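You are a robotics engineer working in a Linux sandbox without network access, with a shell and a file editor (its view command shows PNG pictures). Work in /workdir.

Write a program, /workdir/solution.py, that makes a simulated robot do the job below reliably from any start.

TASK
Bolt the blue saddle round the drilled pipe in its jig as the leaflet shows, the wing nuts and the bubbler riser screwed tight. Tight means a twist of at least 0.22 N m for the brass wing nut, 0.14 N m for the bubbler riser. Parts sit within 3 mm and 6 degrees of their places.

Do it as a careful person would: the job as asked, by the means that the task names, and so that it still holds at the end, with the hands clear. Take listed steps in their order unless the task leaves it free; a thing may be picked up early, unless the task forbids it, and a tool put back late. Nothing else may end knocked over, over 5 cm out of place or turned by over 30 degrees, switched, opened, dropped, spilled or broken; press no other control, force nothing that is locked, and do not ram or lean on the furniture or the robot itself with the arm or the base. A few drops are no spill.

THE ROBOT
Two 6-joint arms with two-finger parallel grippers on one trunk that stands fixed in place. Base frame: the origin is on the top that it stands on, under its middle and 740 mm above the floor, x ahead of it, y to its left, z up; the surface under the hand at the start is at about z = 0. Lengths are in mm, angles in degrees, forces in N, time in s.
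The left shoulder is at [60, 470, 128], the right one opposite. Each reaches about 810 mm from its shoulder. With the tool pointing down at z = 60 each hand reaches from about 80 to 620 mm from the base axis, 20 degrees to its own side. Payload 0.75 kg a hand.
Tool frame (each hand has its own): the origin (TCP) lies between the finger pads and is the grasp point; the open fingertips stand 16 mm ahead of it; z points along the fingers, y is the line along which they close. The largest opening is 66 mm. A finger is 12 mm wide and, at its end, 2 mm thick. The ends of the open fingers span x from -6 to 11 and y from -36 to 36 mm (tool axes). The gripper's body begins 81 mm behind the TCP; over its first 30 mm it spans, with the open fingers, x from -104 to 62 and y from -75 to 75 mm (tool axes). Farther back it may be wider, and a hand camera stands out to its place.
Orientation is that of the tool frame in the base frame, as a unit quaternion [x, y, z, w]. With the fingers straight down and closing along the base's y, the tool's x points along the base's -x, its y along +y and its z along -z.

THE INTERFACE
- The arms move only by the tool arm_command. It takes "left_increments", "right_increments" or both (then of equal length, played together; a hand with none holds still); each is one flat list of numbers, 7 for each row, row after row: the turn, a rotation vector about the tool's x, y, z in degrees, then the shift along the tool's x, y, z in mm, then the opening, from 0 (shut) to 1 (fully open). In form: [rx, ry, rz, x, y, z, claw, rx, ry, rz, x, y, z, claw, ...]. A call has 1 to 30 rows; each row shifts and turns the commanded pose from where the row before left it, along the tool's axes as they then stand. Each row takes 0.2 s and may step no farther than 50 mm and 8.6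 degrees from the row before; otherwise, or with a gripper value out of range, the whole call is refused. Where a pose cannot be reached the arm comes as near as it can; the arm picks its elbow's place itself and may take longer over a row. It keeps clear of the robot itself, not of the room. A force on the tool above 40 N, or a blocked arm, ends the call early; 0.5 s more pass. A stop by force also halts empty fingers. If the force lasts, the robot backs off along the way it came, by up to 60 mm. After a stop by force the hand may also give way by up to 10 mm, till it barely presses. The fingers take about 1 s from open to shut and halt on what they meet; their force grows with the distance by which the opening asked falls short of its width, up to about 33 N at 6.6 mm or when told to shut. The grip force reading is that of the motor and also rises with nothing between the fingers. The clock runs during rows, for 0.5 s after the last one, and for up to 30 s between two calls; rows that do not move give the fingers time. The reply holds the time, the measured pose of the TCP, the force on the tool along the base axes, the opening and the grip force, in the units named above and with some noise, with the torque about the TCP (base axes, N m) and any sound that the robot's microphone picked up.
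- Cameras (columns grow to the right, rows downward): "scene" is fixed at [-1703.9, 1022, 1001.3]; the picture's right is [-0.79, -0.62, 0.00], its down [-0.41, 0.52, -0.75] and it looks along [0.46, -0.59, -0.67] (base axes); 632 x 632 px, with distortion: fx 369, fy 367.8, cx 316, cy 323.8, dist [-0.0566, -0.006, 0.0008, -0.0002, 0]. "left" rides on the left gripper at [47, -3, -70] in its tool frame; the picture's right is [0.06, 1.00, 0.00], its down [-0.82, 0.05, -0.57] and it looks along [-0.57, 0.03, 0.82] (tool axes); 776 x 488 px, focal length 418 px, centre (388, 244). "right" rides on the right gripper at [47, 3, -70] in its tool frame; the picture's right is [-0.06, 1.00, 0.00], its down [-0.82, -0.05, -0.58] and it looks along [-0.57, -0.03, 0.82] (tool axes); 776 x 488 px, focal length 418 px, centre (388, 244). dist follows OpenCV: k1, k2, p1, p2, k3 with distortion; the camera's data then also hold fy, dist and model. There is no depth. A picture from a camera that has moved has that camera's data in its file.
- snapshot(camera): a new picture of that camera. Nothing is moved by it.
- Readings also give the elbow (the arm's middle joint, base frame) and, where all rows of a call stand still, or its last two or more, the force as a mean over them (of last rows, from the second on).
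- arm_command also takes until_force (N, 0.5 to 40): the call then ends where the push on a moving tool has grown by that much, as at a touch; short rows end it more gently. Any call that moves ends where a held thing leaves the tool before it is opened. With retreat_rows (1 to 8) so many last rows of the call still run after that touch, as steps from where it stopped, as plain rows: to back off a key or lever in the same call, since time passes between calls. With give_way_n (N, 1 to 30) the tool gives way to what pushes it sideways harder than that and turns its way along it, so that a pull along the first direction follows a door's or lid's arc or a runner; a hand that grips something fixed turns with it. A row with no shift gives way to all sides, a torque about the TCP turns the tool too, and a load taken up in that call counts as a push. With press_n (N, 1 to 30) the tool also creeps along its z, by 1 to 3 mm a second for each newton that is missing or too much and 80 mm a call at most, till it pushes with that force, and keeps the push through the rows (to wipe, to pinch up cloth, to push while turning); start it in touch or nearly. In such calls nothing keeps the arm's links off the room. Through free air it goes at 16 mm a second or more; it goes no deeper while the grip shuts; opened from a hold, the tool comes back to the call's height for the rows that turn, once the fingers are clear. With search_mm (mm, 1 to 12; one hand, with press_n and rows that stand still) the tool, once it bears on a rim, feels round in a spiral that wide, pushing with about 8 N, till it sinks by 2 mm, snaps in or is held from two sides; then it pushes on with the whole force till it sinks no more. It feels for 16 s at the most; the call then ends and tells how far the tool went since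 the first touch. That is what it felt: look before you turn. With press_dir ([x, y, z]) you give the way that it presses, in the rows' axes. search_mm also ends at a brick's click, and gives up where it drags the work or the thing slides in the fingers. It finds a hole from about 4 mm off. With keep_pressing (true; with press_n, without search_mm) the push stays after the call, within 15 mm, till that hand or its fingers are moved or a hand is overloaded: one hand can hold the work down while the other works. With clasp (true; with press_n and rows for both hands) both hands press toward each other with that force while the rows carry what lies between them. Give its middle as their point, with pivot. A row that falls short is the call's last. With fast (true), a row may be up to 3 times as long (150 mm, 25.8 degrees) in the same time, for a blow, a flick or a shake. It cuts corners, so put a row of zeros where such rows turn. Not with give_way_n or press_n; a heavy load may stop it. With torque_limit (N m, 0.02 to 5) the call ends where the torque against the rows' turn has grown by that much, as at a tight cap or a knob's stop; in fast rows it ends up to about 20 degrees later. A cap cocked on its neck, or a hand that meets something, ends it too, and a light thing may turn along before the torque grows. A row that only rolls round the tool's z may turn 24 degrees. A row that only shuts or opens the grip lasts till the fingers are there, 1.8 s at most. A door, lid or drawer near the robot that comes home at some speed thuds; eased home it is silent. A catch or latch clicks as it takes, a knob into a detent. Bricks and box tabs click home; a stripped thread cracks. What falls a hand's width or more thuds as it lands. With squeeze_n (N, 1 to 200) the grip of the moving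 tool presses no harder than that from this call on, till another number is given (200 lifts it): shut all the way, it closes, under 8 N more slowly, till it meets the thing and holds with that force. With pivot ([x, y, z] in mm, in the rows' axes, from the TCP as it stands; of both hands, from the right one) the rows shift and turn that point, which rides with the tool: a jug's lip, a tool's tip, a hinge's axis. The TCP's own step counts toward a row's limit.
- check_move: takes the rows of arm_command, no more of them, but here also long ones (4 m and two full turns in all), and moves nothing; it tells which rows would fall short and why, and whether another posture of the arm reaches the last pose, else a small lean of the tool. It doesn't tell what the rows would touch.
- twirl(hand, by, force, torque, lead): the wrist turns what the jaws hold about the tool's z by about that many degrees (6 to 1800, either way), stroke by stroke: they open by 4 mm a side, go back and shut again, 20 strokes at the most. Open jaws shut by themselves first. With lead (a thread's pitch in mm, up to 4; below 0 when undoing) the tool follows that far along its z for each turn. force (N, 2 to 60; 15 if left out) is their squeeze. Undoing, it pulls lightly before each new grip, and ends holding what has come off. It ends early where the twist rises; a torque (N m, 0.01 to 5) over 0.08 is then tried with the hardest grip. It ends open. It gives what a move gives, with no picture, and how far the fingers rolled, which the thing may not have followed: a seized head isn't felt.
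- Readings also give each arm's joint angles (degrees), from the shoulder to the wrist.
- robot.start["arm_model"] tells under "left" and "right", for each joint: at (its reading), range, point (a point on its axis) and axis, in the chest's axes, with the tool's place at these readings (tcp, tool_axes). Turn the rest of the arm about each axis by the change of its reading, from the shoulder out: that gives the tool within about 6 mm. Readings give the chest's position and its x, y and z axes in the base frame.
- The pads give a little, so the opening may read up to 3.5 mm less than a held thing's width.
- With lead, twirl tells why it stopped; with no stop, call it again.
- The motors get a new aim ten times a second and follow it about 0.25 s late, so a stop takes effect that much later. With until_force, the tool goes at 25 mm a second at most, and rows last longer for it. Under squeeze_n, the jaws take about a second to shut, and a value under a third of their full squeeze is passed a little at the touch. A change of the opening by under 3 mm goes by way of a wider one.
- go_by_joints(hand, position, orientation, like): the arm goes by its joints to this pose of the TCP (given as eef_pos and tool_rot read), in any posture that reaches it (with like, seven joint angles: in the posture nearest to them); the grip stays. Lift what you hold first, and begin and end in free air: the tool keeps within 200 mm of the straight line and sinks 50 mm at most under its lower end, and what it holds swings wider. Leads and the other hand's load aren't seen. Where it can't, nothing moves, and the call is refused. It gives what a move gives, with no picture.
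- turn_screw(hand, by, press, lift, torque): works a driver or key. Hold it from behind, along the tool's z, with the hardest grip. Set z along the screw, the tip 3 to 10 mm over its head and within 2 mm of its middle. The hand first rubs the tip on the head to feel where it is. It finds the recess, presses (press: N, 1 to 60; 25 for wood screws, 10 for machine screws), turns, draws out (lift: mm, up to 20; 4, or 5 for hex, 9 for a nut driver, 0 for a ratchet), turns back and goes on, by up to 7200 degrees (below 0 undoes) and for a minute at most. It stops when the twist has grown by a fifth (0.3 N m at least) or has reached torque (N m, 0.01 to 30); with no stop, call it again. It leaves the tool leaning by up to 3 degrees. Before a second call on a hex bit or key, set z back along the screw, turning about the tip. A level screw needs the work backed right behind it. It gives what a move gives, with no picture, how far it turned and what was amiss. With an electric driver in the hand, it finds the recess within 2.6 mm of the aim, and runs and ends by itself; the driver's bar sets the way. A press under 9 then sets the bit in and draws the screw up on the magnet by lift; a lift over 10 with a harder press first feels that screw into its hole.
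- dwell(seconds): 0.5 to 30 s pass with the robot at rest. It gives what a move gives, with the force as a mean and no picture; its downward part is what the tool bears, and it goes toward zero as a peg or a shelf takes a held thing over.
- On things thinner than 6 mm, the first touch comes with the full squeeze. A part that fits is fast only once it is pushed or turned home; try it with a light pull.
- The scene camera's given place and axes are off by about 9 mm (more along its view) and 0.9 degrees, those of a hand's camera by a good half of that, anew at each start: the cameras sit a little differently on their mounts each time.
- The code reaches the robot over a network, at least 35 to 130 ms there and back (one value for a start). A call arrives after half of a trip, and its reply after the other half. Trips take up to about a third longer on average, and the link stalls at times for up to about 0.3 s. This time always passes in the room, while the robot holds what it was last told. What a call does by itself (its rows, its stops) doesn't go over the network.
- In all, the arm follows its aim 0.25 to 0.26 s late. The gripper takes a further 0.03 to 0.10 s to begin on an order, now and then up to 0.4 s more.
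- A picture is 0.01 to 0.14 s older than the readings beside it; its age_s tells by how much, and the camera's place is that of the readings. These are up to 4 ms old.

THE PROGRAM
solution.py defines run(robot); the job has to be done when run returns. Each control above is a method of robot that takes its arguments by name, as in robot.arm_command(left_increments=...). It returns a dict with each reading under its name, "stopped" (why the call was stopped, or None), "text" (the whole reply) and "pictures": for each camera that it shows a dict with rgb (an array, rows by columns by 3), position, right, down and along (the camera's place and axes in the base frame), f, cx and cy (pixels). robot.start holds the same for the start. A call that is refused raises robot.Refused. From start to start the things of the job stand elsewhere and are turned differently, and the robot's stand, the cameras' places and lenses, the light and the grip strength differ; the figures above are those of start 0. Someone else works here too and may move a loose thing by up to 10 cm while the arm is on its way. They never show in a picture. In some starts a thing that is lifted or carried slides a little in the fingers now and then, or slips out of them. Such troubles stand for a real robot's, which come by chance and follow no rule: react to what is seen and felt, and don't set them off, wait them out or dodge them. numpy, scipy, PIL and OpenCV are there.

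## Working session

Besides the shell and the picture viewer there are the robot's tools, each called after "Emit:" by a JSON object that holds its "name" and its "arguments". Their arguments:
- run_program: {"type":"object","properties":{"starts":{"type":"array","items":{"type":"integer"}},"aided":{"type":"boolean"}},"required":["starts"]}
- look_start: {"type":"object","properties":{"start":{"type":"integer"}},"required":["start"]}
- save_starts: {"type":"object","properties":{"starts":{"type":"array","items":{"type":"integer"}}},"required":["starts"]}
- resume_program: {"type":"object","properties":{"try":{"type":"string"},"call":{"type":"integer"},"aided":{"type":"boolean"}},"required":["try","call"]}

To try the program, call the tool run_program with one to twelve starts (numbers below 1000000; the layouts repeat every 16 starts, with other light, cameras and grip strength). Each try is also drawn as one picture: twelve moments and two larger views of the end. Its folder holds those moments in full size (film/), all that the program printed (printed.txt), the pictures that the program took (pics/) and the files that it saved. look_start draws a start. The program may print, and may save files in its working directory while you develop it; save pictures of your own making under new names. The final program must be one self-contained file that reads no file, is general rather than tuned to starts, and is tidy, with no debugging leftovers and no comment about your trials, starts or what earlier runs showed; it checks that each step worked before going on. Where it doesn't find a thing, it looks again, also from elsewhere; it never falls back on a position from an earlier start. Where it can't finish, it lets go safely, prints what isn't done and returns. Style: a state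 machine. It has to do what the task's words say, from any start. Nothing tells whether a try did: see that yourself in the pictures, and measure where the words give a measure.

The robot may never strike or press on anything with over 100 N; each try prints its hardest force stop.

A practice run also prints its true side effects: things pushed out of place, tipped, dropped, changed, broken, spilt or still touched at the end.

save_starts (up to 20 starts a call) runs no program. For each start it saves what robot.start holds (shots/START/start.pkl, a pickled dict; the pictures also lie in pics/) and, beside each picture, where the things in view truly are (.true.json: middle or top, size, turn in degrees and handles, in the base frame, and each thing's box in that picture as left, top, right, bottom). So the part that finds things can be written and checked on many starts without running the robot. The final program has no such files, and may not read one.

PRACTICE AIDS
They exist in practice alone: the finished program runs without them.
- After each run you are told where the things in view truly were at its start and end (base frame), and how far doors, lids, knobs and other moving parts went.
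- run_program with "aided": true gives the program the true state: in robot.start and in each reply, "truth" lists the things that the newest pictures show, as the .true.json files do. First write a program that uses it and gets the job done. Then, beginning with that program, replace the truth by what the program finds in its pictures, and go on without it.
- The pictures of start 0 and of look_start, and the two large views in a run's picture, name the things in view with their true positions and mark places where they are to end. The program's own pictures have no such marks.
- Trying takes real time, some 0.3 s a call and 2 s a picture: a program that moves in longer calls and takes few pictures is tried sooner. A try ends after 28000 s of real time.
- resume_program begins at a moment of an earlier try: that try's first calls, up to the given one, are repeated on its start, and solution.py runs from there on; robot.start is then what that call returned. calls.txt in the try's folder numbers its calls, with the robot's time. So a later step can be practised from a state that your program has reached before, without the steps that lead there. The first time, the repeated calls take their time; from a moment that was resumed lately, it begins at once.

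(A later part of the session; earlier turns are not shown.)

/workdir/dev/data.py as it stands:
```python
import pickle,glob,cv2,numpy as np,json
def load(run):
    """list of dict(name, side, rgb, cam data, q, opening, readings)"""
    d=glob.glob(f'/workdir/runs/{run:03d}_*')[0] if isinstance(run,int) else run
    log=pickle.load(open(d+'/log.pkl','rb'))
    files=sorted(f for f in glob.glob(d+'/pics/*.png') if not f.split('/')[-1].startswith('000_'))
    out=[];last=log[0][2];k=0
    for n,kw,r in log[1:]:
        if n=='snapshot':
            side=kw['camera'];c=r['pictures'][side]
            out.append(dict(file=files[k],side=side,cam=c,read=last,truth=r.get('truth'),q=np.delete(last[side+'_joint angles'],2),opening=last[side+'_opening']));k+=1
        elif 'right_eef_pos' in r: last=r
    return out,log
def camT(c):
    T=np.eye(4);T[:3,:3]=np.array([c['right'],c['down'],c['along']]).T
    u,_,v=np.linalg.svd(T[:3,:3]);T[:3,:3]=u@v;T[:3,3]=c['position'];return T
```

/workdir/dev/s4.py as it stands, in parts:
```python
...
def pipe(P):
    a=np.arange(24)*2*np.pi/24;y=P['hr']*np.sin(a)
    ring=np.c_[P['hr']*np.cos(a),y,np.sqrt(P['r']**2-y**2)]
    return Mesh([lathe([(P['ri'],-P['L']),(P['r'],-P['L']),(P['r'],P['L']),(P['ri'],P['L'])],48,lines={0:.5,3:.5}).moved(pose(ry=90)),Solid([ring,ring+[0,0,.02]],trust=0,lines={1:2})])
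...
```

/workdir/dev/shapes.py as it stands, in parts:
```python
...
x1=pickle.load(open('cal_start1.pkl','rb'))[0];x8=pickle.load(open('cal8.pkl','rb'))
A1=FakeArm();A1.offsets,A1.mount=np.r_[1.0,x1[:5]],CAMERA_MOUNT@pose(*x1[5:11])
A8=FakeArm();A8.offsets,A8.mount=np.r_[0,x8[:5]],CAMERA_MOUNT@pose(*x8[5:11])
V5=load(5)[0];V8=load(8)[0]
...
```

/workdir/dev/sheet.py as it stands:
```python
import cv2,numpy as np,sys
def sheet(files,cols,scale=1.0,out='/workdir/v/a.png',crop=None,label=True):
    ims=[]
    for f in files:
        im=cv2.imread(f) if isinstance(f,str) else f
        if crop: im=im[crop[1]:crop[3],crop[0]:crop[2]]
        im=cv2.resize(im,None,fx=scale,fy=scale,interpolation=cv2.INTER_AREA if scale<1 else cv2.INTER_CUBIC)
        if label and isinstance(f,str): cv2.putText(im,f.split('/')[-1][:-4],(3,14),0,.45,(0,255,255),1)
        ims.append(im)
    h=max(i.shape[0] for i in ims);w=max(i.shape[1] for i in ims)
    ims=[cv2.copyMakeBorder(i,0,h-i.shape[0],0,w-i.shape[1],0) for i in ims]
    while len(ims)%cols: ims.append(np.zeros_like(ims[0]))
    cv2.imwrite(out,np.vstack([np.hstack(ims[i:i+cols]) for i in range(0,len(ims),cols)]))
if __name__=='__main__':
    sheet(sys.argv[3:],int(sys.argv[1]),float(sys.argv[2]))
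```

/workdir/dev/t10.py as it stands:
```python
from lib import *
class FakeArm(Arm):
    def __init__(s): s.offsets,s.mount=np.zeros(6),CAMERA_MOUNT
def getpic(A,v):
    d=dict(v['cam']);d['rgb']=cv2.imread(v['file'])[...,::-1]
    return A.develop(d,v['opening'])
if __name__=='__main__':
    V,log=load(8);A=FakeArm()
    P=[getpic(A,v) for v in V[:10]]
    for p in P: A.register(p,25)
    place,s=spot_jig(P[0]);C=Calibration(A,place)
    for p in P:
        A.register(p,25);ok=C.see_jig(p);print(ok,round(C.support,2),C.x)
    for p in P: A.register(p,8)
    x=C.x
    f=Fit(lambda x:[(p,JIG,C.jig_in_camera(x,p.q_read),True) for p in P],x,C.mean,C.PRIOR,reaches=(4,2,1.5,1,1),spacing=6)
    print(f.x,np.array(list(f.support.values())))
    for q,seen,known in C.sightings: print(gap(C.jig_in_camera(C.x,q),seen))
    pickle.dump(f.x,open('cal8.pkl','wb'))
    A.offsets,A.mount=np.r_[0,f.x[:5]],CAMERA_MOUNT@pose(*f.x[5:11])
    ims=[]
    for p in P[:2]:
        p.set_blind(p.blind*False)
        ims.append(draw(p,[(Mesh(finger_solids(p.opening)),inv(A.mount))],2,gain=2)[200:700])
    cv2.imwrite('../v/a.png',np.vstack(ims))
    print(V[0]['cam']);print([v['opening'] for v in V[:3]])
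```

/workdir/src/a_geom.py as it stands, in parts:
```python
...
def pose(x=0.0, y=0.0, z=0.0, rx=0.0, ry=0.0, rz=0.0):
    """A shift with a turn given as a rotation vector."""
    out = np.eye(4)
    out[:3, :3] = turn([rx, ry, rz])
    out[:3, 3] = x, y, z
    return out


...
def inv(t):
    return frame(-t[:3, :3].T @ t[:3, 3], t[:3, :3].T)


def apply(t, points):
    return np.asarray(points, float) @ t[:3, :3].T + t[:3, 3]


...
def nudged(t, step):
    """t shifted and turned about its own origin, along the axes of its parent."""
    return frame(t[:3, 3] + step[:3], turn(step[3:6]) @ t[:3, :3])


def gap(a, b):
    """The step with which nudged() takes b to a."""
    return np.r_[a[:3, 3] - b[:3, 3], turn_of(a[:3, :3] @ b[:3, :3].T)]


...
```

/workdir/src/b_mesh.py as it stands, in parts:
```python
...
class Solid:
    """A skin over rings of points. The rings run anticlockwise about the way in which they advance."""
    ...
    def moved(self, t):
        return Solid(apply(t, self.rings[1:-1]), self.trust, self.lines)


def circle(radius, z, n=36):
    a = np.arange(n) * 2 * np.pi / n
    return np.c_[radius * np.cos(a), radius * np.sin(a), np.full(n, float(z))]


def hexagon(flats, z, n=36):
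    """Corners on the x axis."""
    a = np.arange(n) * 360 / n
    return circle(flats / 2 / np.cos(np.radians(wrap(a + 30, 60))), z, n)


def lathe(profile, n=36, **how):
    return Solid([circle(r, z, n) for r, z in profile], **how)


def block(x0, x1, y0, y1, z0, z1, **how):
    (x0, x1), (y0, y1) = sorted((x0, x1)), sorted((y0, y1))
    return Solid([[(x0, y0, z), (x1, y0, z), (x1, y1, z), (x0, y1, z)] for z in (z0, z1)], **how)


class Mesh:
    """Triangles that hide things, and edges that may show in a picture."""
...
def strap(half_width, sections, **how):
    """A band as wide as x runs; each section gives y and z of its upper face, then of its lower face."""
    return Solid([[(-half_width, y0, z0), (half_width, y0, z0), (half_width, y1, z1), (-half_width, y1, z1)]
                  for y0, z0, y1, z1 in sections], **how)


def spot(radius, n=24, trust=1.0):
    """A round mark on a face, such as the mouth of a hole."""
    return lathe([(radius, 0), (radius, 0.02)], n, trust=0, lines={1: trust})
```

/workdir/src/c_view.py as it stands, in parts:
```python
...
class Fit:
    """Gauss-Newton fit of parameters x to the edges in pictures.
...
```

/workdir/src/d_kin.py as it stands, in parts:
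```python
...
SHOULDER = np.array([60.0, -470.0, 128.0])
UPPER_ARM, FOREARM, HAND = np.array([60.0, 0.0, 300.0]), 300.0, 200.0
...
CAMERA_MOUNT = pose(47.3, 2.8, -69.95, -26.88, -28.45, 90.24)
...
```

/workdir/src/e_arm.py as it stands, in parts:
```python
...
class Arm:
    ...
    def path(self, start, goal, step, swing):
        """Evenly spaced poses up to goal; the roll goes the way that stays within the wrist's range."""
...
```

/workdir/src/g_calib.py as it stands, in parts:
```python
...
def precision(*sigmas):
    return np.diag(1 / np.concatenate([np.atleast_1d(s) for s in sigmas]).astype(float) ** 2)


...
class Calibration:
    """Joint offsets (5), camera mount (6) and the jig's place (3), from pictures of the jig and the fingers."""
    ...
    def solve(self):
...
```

View /workdir/v/b.png

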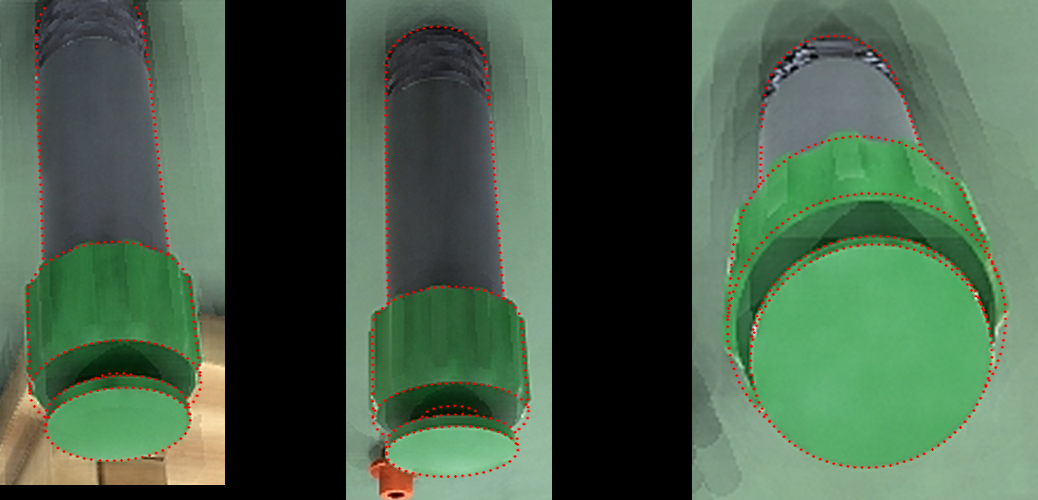

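View /workdir/v/c.png

```text
The path /workdir/v/c.png does not exist. Please provide a valid path.
```

```bash
cd /workdir/dev && sed -i '/true.json/d' s4.py && python3 s4.py | tail -14
```

```text
at [193.83 -71.    -1.71   0.    -0.     0.  ] 0.78 [0.52 0.56 0.54]
rms 0.542 {'r0': 3.93, 'z0': 9.01, 'r1': 11.14, 'z1': 10.65, 'r2': 6.77, 'ri': 3.39}
rms 0.453 {'r0': 3.71, 'z0': 9.2, 'r1': 11.14, 'z1': 10.9, 'r2': 6.89, 'ri': 3.38}
rms 0.436 {'r0': 3.46, 'z0': 9.44, 'r1': 11.13, 'z1': 11.17, 'r2': 6.98, 'ri': 3.35}
rms 0.425 {'r0': 3.36, 'z0': 9.55, 'r1': 11.14, 'z1': 11.28, 'r2': 7.02, 'ri': 3.33}
[193.87 -71.02  -2.54   0.    -0.    -0.  ]
at [404.98  93.54  -1.13   0.03  -0.32 -95.75] 0.56 [0.58 0.61]
at [190.26 121.5   -0.76  -0.23   0.06 -93.49] 0.57 [0.52 0.5  0.55 0.74]
rms 0.347 {'bz': 6.52, 'sy': -55.03, 'rx': 18.78, 'ry': 3.95, 'rz': 16.54, 'wo': 10.03, 'wz': 16.69, 'wi': 4.46, 'ho': 12.0, 'hz': 15.0, 'hi': 6.34, 'hy': 55.1}
rms 0.282 {'bz': 6.75, 'sy': -55.06, 'rx': 19.06, 'ry': 3.99, 'rz': 16.79, 'wo': 10.03, 'wz': 16.91, 'wi': 4.46, 'ho': 12.03, 'hz': 15.22, 'hi': 6.35, 'hy': 55.13}
rms 0.281 {'bz': 6.89, 'sy': -55.07, 'rx': 19.34, 'ry': 4.0, 'rz': 16.92, 'wo': 10.03, 'wz': 17.05, 'wi': 4.46, 'ho': 12.04, 'hz': 15.35, 'hi': 6.34, 'hy': 55.14}
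rms 0.278 {'bz': 6.96, 'sy': -55.07, 'rx': 19.46, 'ry': 4.01, 'rz': 16.98, 'wo': 10.03, 'wz': 17.12, 'wi': 4.46, 'ho': 12.05, 'hz': 15.42, 'hi': 6.34, 'hy': 55.15}
[405.13  93.46  -2.04  -0.07  -0.21 -95.6 ]
[190.23 121.51  -1.7   -0.25   0.04 -93.5 ]
```

View /workdir/v/b.png

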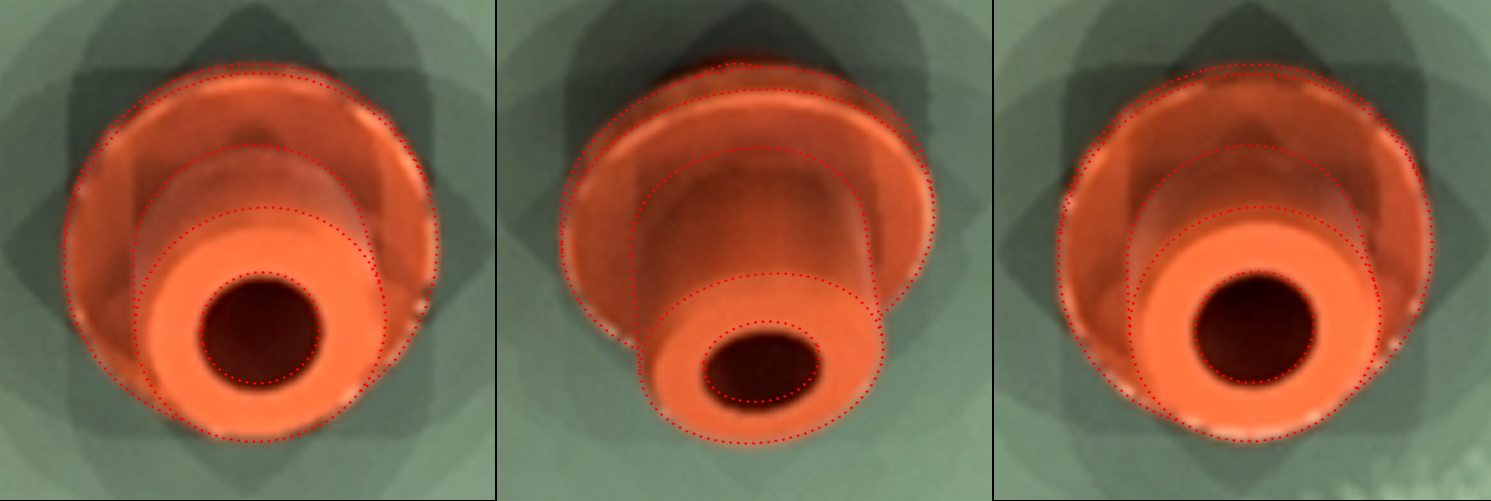

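View /workdir/v/c.png

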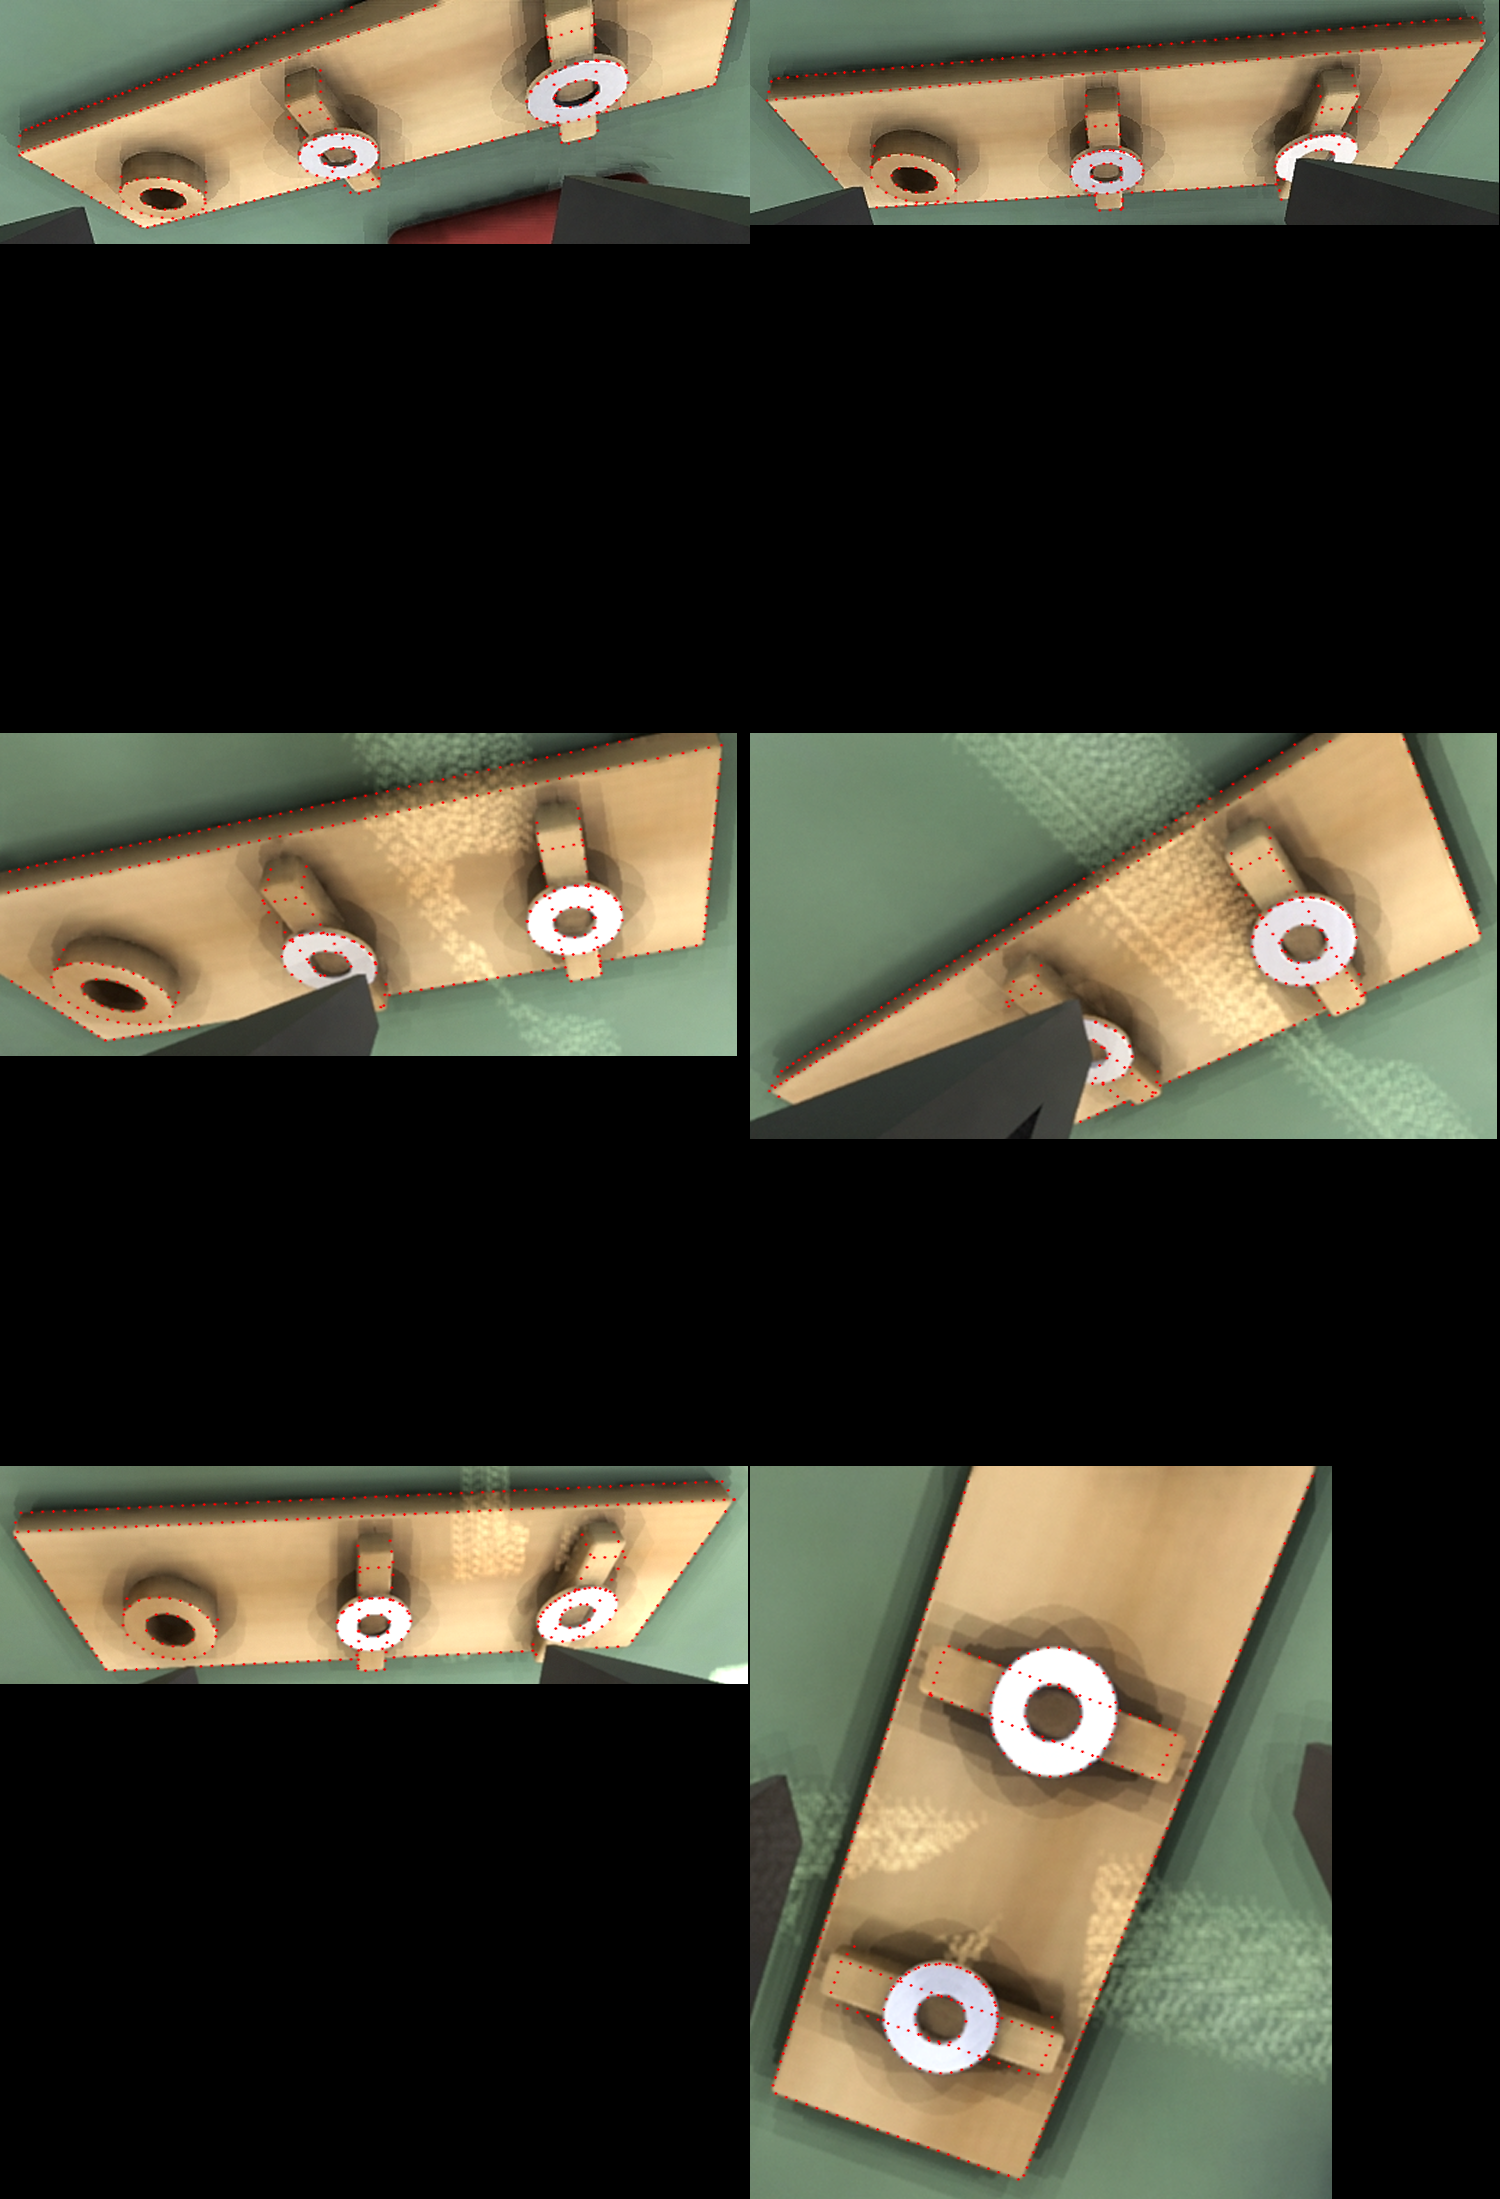

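```bash
cd /workdir/dev && cat > ../src/f_models.py <<'E'
# ---------------------------------------------------------------- the things of the job

POST_X, POST_TOP, BOARD_TOP = 40.0, 40.0, 16.0
FLANGE, FLANGE_GAP, PIPE_RADIUS = 4.6, 2.5, 16.7


def jig_solids():
    """x runs from post to post, y along the pipe."""
    solids = [block(-62.2, 62.2, -125.15, 125.15, 0, BOARD_TOP, lines={0: 0.15})]
    for a in (-1, 1):
        post = [circle(13, BOARD_TOP), circle(13, POST_TOP), hexagon(14.4, POST_TOP), hexagon(14.4, POST_TOP - 5)]
        solids += [Solid(post, trust=0.15, lines={0: 0, 1: 2, 2: 1, 3: 0}).moved(pose(x=a * POST_X)),
                   block(-29.85, 29.85, a * 101.4, a * 115.9, BOARD_TOP, 50.3, trust=0.5, lines={0: 0}),
                   block(-29.85, 29.85, a * 80.1, a * 101.4, BOARD_TOP, 28.8, trust=0.3, lines={0: 0})]
        for b in (-1, 1):
            solids += [block(b * 17.8, b * 29.85, a * 80.1, a * 101.4, 28.8, 44.1, trust=0.3, lines={0: 0}),
                       spot(3.4, 12, 2).moved(pose(b * 53.5, a * 116.8, BOARD_TOP + 0.3))]
    return solids


def arch():
    """Half a saddle, about the pipe's axis (x)."""
    inner, outer, top = 16.9, 21.4, FLANGE_GAP + FLANGE
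    a, b = (np.linspace(s, np.pi - s, 13) for s in (np.arcsin(top / outer), np.arcsin(FLANGE_GAP / inner)))
    bend = np.c_[-outer * np.cos(a), outer * np.sin(a), -inner * np.cos(b), inner * np.sin(b)]
    return strap(24, [(-53, top, -53, FLANGE_GAP), *bend, (53, top, 53, FLANGE_GAP)])


def bolt_holes(z):
    return [spot(4.75, trust=1.5).moved(pose(y=side * POST_X, z=z)) for side in (-1, 1)]


def pipe_solids():
    mouth = circle(6.2, 0, 24)
    mouth[:, 2] = np.sqrt(PIPE_RADIUS ** 2 - mouth[:, 1] ** 2)
    tube = lathe([(13.3, -100), (PIPE_RADIUS, -100), (PIPE_RADIUS, 100), (13.3, 100)], 48, lines={0: 0.5, 3: 0.5})
    return [tube.moved(pose(ry=90)), Solid([mouth, mouth + [0, 0, 0.02]], trust=0, lines={1: 3})]


def nut_solids():
    wing = [(7.6, 4.2), (11.2, 6.5), (15.4, 12), (17.25, 19.1), (15.1, 22.6), (9.8, 22.1), (8.8, 20.4), (6.25, 12.7)]
    wing = Solid([[(x, y, z) for x, z in wing] for y in (1.5, -1.5)])
    return [lathe([(8.15, 0), (6.65, 12.7), (4.25, 12.7), (4.25, 1)], 24, lines={0: 0.3, 3: 0}), wing, wing.moved(pose(rz=180))]


def rack_solids():
    """The board with a ridge under each washer and a holder at its other end."""
    ridges = [block(-22, 22, y - 4, y + 4, 8, 16, trust=0.3, lines={0: 0}) for y in RIDGES]
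    holder = lathe([(12, 8), (12, 16), (6.35, 16), (6.35, 8)], 24, trust=0.5, lines={0: 0, 3: 0})
    return [block(-26, 26, -85, 85, 0, 8, lines={0: 0.2}), *ridges, holder.moved(pose(y=55))]


RIDGES = (0.0, -55.0)
JIG = Mesh(jig_solids())
RACK = Mesh(rack_solids())
BOLT = Mesh([Solid([hexagon(13.05, 0, 6), hexagon(13.05, 5.3, 6)], lines={0: 0.2}),
             lathe([(4, 5.3), (4, 29.3), (3, 31.2)], 24, lines={0: 0.3, 2: 1.5})])
LOWER = Mesh([arch().moved(pose(z=22.2, ry=180)), block(-24, 24, -11.75, 11.75, 0, 4, trust=0.2), *bolt_holes(19.7)])
PIPE = Mesh(pipe_solids())
GROMMET = Mesh([lathe([(5.5, 0), (5.5, 8.5), (11, 8.5), (11, 10.8), (7, 10.8), (7, 20.3), (6.2, 21.2), (3.3, 21.2), (3.3, 12)],
                      24, lines={0: 0.2, 3: 0.4, 4: 0.2, 6: 0.3, 7: 2, 8: 0})])
OUTLET = Mesh([arch().moved(pose(z=-FLANGE_GAP)), *bolt_holes(FLANGE),
               lathe([(14.55, 12), (14.55, 43.4), (14, 44), (11.9, 44), (10.9, 43), (10.9, 22)], lines={0: 0, 5: 0})])
WASHER = Mesh([lathe([(10, 0), (10, 1.8), (4.5, 1.8), (4.5, 0)], 32, lines={0: 0.1, 3: 0})])
NUT = Mesh(nut_solids())
RISER = Mesh([lathe([(10.25, 0), (10.5, 14), (10.5, 62.3), (13.25, 62.3), (13, 80), (6, 80), (6, 84.5), (11, 84.5),
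                     (11, 86.5), (4, 88)], lines={0: 0.4, 1: 0, 3: 0.5, 5: 0, 6: 0, 9: 0})])
E
cat > ba.py <<'E'
from shapes import *
def group(x,Vs,A):
    return [getpic(A,v) for v in Vs]
V4=load(4)[0]
sets={8:(A8,x8,[(JIG,V8[:10],[303.2,-189.1,0,0,0,-.17],0),(NUT,V8[10:15],[318.9,-354.1,-.6,0,0,-40.5],0),(OUTLET,V8[15:21],[383.7,-447.1,-.55,0,0,-38.9],0),(RISER,V8[21:24],[167.8,-325.8,-.5,0,0,0],0),(PIPE,V8[24:28],[421.3,-271.7,23,-2.9,2.6,-87.76],1),(LOWER,V8[28:30],[104.6,51.1,-3.7,0,0,14.45],0),(BOLT,V8[30:34],[298.4,-31.35,-2.8,0,0,106.4],0),(RACK,V8[34:36],[405.1,93.5,-2.9,0,0,-95.6],0)]),
 1:(A1,x1,[(JIG,V4[6:]+V5[:1],[x1[11],x1[12],0,0,0,x1[13]],0),(LOWER,V5[7:11],[126.3,-17.1,-2.1,0,0,6.07],0),(GROMMET,V5[11:14],[193.9,-71,-2,0,0,0],0),(BOLT,V5[14:17],[329.3,68.3,-3.2,0,0,-37.3],0),(RACK,V5[17:21],[190.2,121.5,-2.7,0,0,-93.5],0)])}
data={}
for k,(A,x,G) in sets.items():
    data[k]=[]
    for gi,(M,Vs,t,fr) in enumerate(G):
        T=pose(*t)
        if M is JIG: T=pose(z=-1.2)@T
        for v in Vs:
            p=getpic(A,v);e=p.view@T;I=precision([1]*3,[.5]*3)
            f=Fit(lambda d:[(p,M,nudged(e,d),True)],np.zeros(6),np.zeros(6),I,reaches=(2.5,1.5,1,1))
            if not f.support or f.support[0]<.4: continue
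            own=.3*f.information+1e-6*np.eye(6);un=f.x+np.linalg.solve(f.information+1e-6*np.eye(6),I@f.x)
            data[k].append((gi,p.q_read,nudged(e,f.x),np.linalg.inv(np.linalg.inv(own+.3*I)+Calibration.READING_NOISE)))
pickle.dump((data,{k:(v[1],[g[2] for g in v[2]],[g[3] for g in v[2]]) for k,v in sets.items()}),open('ba.pkl','wb'))
E
python3 ba.py; cat > ba2.py <<'E'
from lib import *
from scipy.optimize import least_squares
data,meta=pickle.load(open('ba.pkl','rb'))
def fk(q,e):
    r=np.radians(q)
    reach=(306*np.sin(r[1]+.197)+300*np.sin(r[1]+r[2]))/300
    q=q+[0,e[0]*reach,e[1]*np.sin(r[1]+r[2]),0,e[2]*np.sin(r[1]+r[2]+r[4]),0]
    return (pose(*SHOULDER+[0,0,e[3]],rx=e[4],ry=e[5])@pose(rz=q[0])@pose(ry=q[1])@pose(*UPPER_ARM+[0,0,e[6]],ry=q[2])@pose(z=FOREARM+e[7],rz=q[3])@pose(ry=q[4])@pose(z=HAND,rz=q[5]))
for name,es,zs in (('none',[1e-3]*8,.3),('zfree',[1e-3]*8,5),('flex',[1,1,1]+[1e-3]*5,.3),('base',[1e-3]*3+[2,.5,.5,1e-3,1e-3],.3),('links',[1e-3]*6+[3,3],.3)):
  for k in data:
    x,ts,fr=meta[k];n=len(ts)
    def res(y):
        o=[]
        for gi,q,seen,I in data[k]:
            m=gap(inv(fk(q+np.r_[1.0*(k==1),y[:5]],y[11:19])@CAMERA_MOUNT@pose(*y[5:11]))@pose(*y[19+6*gi:25+6*gi]),seen)
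            o.append(np.linalg.cholesky(I).T@m)
        pr=[y[:5]/2.5,y[5:8]/6,y[8:11]/.35,y[11:19]/es]
        for gi in range(n):
            t=y[19+6*gi:25+6*gi];pr.append([(t[2]-(24.8 if fr[gi] else 0))/(zs if gi else 3),t[3]/(10 if fr[gi] else .01),t[4]/(10 if fr[gi] else .01),(t[5]-ts[gi][5])/50])
        return np.concatenate(o+pr)
    s=least_squares(res,np.r_[x[:11],np.zeros(8),np.ravel(ts)]);y=s.x
    print(name,k,round(2*s.cost,1),len(data[k])*6,y[:11],y[11:19],'z',y[21::6])
    if name=='none': print(y[19:].reshape(-1,6)[:,[0,1,5]].ravel())
E
time python3 ba2.py
```

```text
none 8 168.5 216 [-0.3   0.01  0.01 -0.75 -0.33 -2.59  4.76 10.34  0.21  0.37  0.26] [-0. -0. -0.  0.  0.  0. -0.  0.] z [ 0.63  0.66  0.89  0.05 25.23 -1.29 -0.42 -0.36]
[ 303.12 -189.16   -0.07  319.07 -353.99  -40.37  383.84 -447.05  -38.77  168.   -325.81    0.08  421.31 -271.65  -87.62  104.76   51.36   14.65  298.38  -31.24  106.56
  405.22   93.71  -95.22]
none 1 93.9 270 [-0.25  0.25  1.61 -1.1   1.83 -4.95  0.08 -0.36  0.06 -0.11 -0.01] [ 0.  0. -0.  0. -0. -0. -0. -0.] z [-0.17 -0.04 -0.03 -0.33 -0.28]
[ 295.28 -183.52    1.46  126.41  -16.99    6.01  193.95  -70.88   -0.04  329.51   68.33  -37.34  190.23  121.92  -93.6 ]
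zfree 8 112.2 216 [-0.17 -0.    0.01 -0.77 -0.3  -2.58  4.74 10.34  0.21  0.37  0.26] [ 0. -0.  0.  0.  0.  0.  0.  0.] z [-0.13  0.2   0.28 -0.12 24.42 -2.74 -1.64 -1.77]
zfree 1 81.3 270 [-0.13  0.25  1.61 -1.15  1.81 -4.97 -0.05 -0.29  0.04 -0.11 -0.01] [-0. -0.  0.  0. -0. -0. -0. -0.] z [-1.07 -1.12 -1.03 -1.83 -1.64]
flex 8 163.0 216 [-0.13  0.05  0.01 -0.72 -0.34 -2.61  4.71 10.45  0.21  0.38  0.27] [-0.08 -0.14 -0.02  0.    0.    0.    0.   -0.  ] z [ 0.61  0.49  0.74  0.13 25.21 -1.27 -0.44 -0.22]
flex 1 92.7 270 [-0.31  0.31  1.62 -1.11  1.83 -4.94  0.17 -0.51  0.06 -0.11 -0.02] [ 0.03 -0.03 -0.04  0.   -0.   -0.   -0.   -0.  ] z [-0.03  0.04  0.03 -0.35 -0.26]
base 8 80.8 216 [-0.38 -0.   -0.02 -0.72 -0.48 -2.55  4.71 10.32  0.2   0.35  0.24] [-0.   -0.    0.    0.28  0.07  0.29  0.   -0.  ] z [ 0.65  0.29  0.14  0.17 24.66 -0.1  -0.17 -0.2 ]
base 1 79.2 270 [-0.09  0.26  1.62 -1.16  1.86 -5.02 -0.03 -0.34  0.04 -0.09 -0.  ] [-0.   -0.    0.    1.38  0.01 -0.11 -0.    0.  ] z [ 0.6   0.16  0.25 -0.16 -0.29]
links 8 168.0 216 [-0.31  0.01  0.01 -0.73 -0.34 -2.6   4.76 10.35  0.21  0.38  0.26] [-0.   -0.   -0.    0.    0.    0.   -0.02  0.14] z [ 0.66  0.62  0.86  0.   25.24 -1.28 -0.42 -0.35]
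links 1 91.4 270 [-0.24  0.24  1.62 -1.11  1.83 -4.95  0.28 -0.72  0.06 -0.11 -0.01] [ 0.   -0.   -0.    0.   -0.   -0.   -0.39 -0.43] z [-0.18  0.01  0.02 -0.34 -0.25]
real	0m51.397s
user	0m54.725s
sys	0m0.128s
```

```bash
cd /workdir/dev
cat > lay.py <<'E'
from lib import *
ims=[];ALL={}
for s in range(16):
    T={}
    for f in glob.glob(f'/workdir/shots/{s}/pics/*.true.json'):
        t=json.load(open(f))
        for o in (t if isinstance(t,list) else t['things']): T[(o['name'],*o['centre'][:2])]=o
    ALL[s]=list(T.values())
    im=np.full((480,380,3),255,np.uint8);f=lambda p:(int((p[0]+60)*.46),int((330-p[1])*.38*1.0))
    f=lambda p:(int((p[0]+100)*.42),int((300-p[1])*.42))
    for o in T.values():
        c=pose(*o['centre'],rz=o['yaw']);a,b=np.array(o['size'][:2])/2
        col={'saddle bolt':(0,0,0),'brass wing nut':(0,160,200),'bubbler riser':(0,160,0),'orange grommet':(0,100,255),'saddle outlet':(255,0,0),'lower saddle half':(255,150,0),'drilled pipe':(200,0,200),'washer board':(30,80,130)}.get(o['name'],(170,170,170))
        cv2.polylines(im,[np.array([f(p) for p in apply(c,[[a,b,0],[a,-b,0],[-a,-b,0],[-a,b,0]])])],True,col,1+(col!=(170,170,170)))
    cv2.circle(im,f(SHOULDER),4,(0,0,255),-1);cv2.circle(im,f(SHOULDER),int(590*.42),(200,200,255),1);cv2.circle(im,f([0,0]),19,(0,0,255),1);cv2.putText(im,str(s),(5,20),0,.7,(0,0,255),2);cv2.rectangle(im,(0,0),(379,479),(0,0,0))
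    ims.append(im)
sheet(ims,4,1)
E
python3 lay.py; python3 - <<'E'
import sys;sys.path.insert(0,'/workdir/dev')
from sheet import *
import json
ims=[]
for s in (0,3,5,7,10,12):
    t=json.load(open(f'/workdir/shots/{s}/pics/000_scene.true.json'));t=t if isinstance(t,list) else t['things']
    b=[o['box'] for o in t if 'pipe' in o['name']][0];cx,cy=int((b[0]+b[2])/2),int((b[1]+b[3])/2)
    im=cv2.imread(f'/workdir/shots/{s}/pics/000_scene.png');im=cv2.copyMakeBorder(im,130,130,130,130,0)
    ims.append(im[cy+20:cy+220,cx+10:cx+250])
sheet(ims,3,2.1,out='/workdir/v/b.png')
E
```

```text
Traceback (most recent call last):
  File "<stdin>", line 7, in <module>
KeyError: 'box'
```

View /workdir/v/a.png

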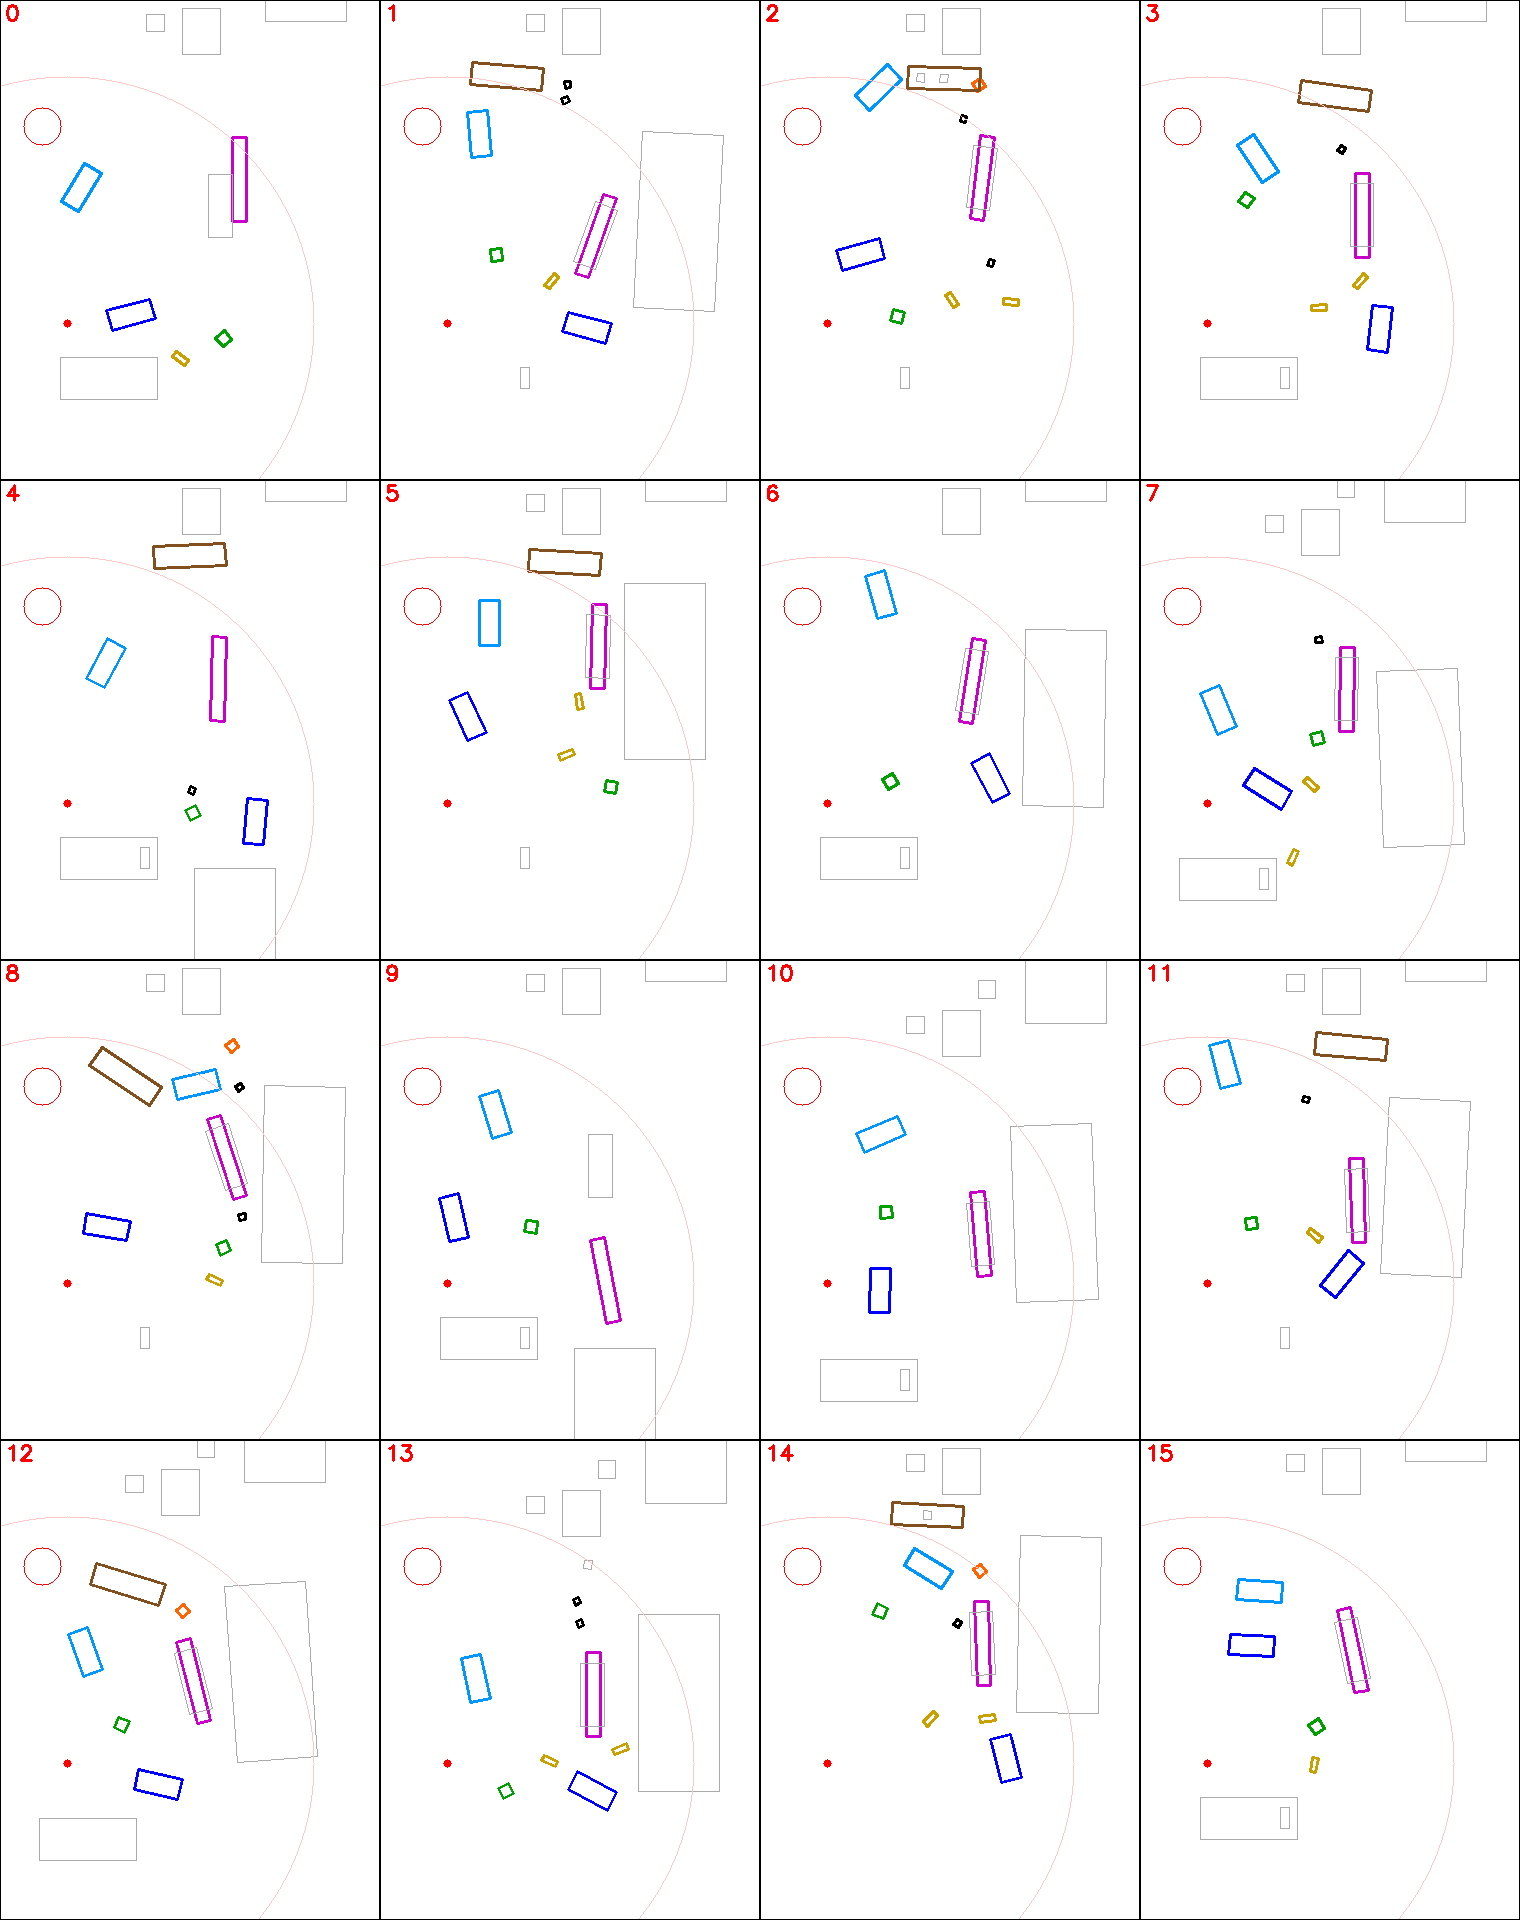

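View /workdir/v/b.png

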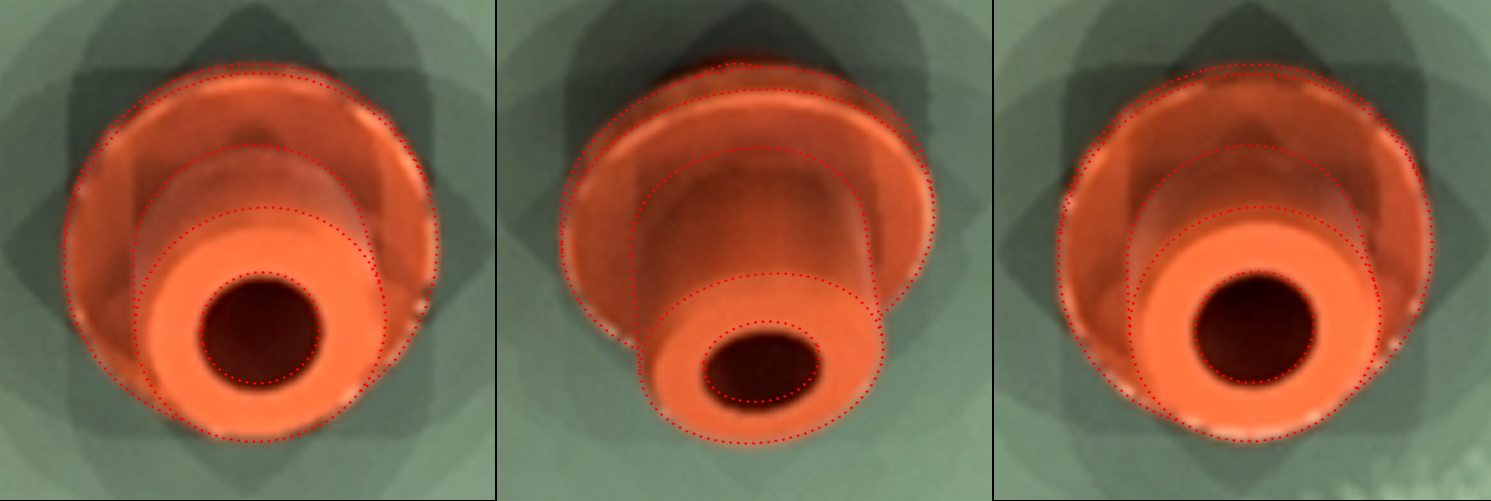

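```bash
cd /workdir/dev && python3 - <<'E'
import sys;sys.path.insert(0,'/workdir/dev')
from sheet import *
import json
ims=[]
for s in (0,3,5,7,10,12):
    c=json.load(open(f'/workdir/shots/{s}/pics/000_scene.json'));d=np.array([150,-150,200])-c['position'];z=d@c['along'];cx=int(c['cx']+c['f']*(d@c['right'])/z);cy=int(c['cy']+c['f']*(d@c['down'])/z)
    im=cv2.imread(f'/workdir/shots/{s}/pics/000_scene.png');im=cv2.copyMakeBorder(im,130,130,130,130,0)
    ims.append(im[cy+20:cy+220,cx+10:cx+250])
sheet(ims,3,2.1,out='/workdir/v/b.png')
E
```

```text
(no output)
```

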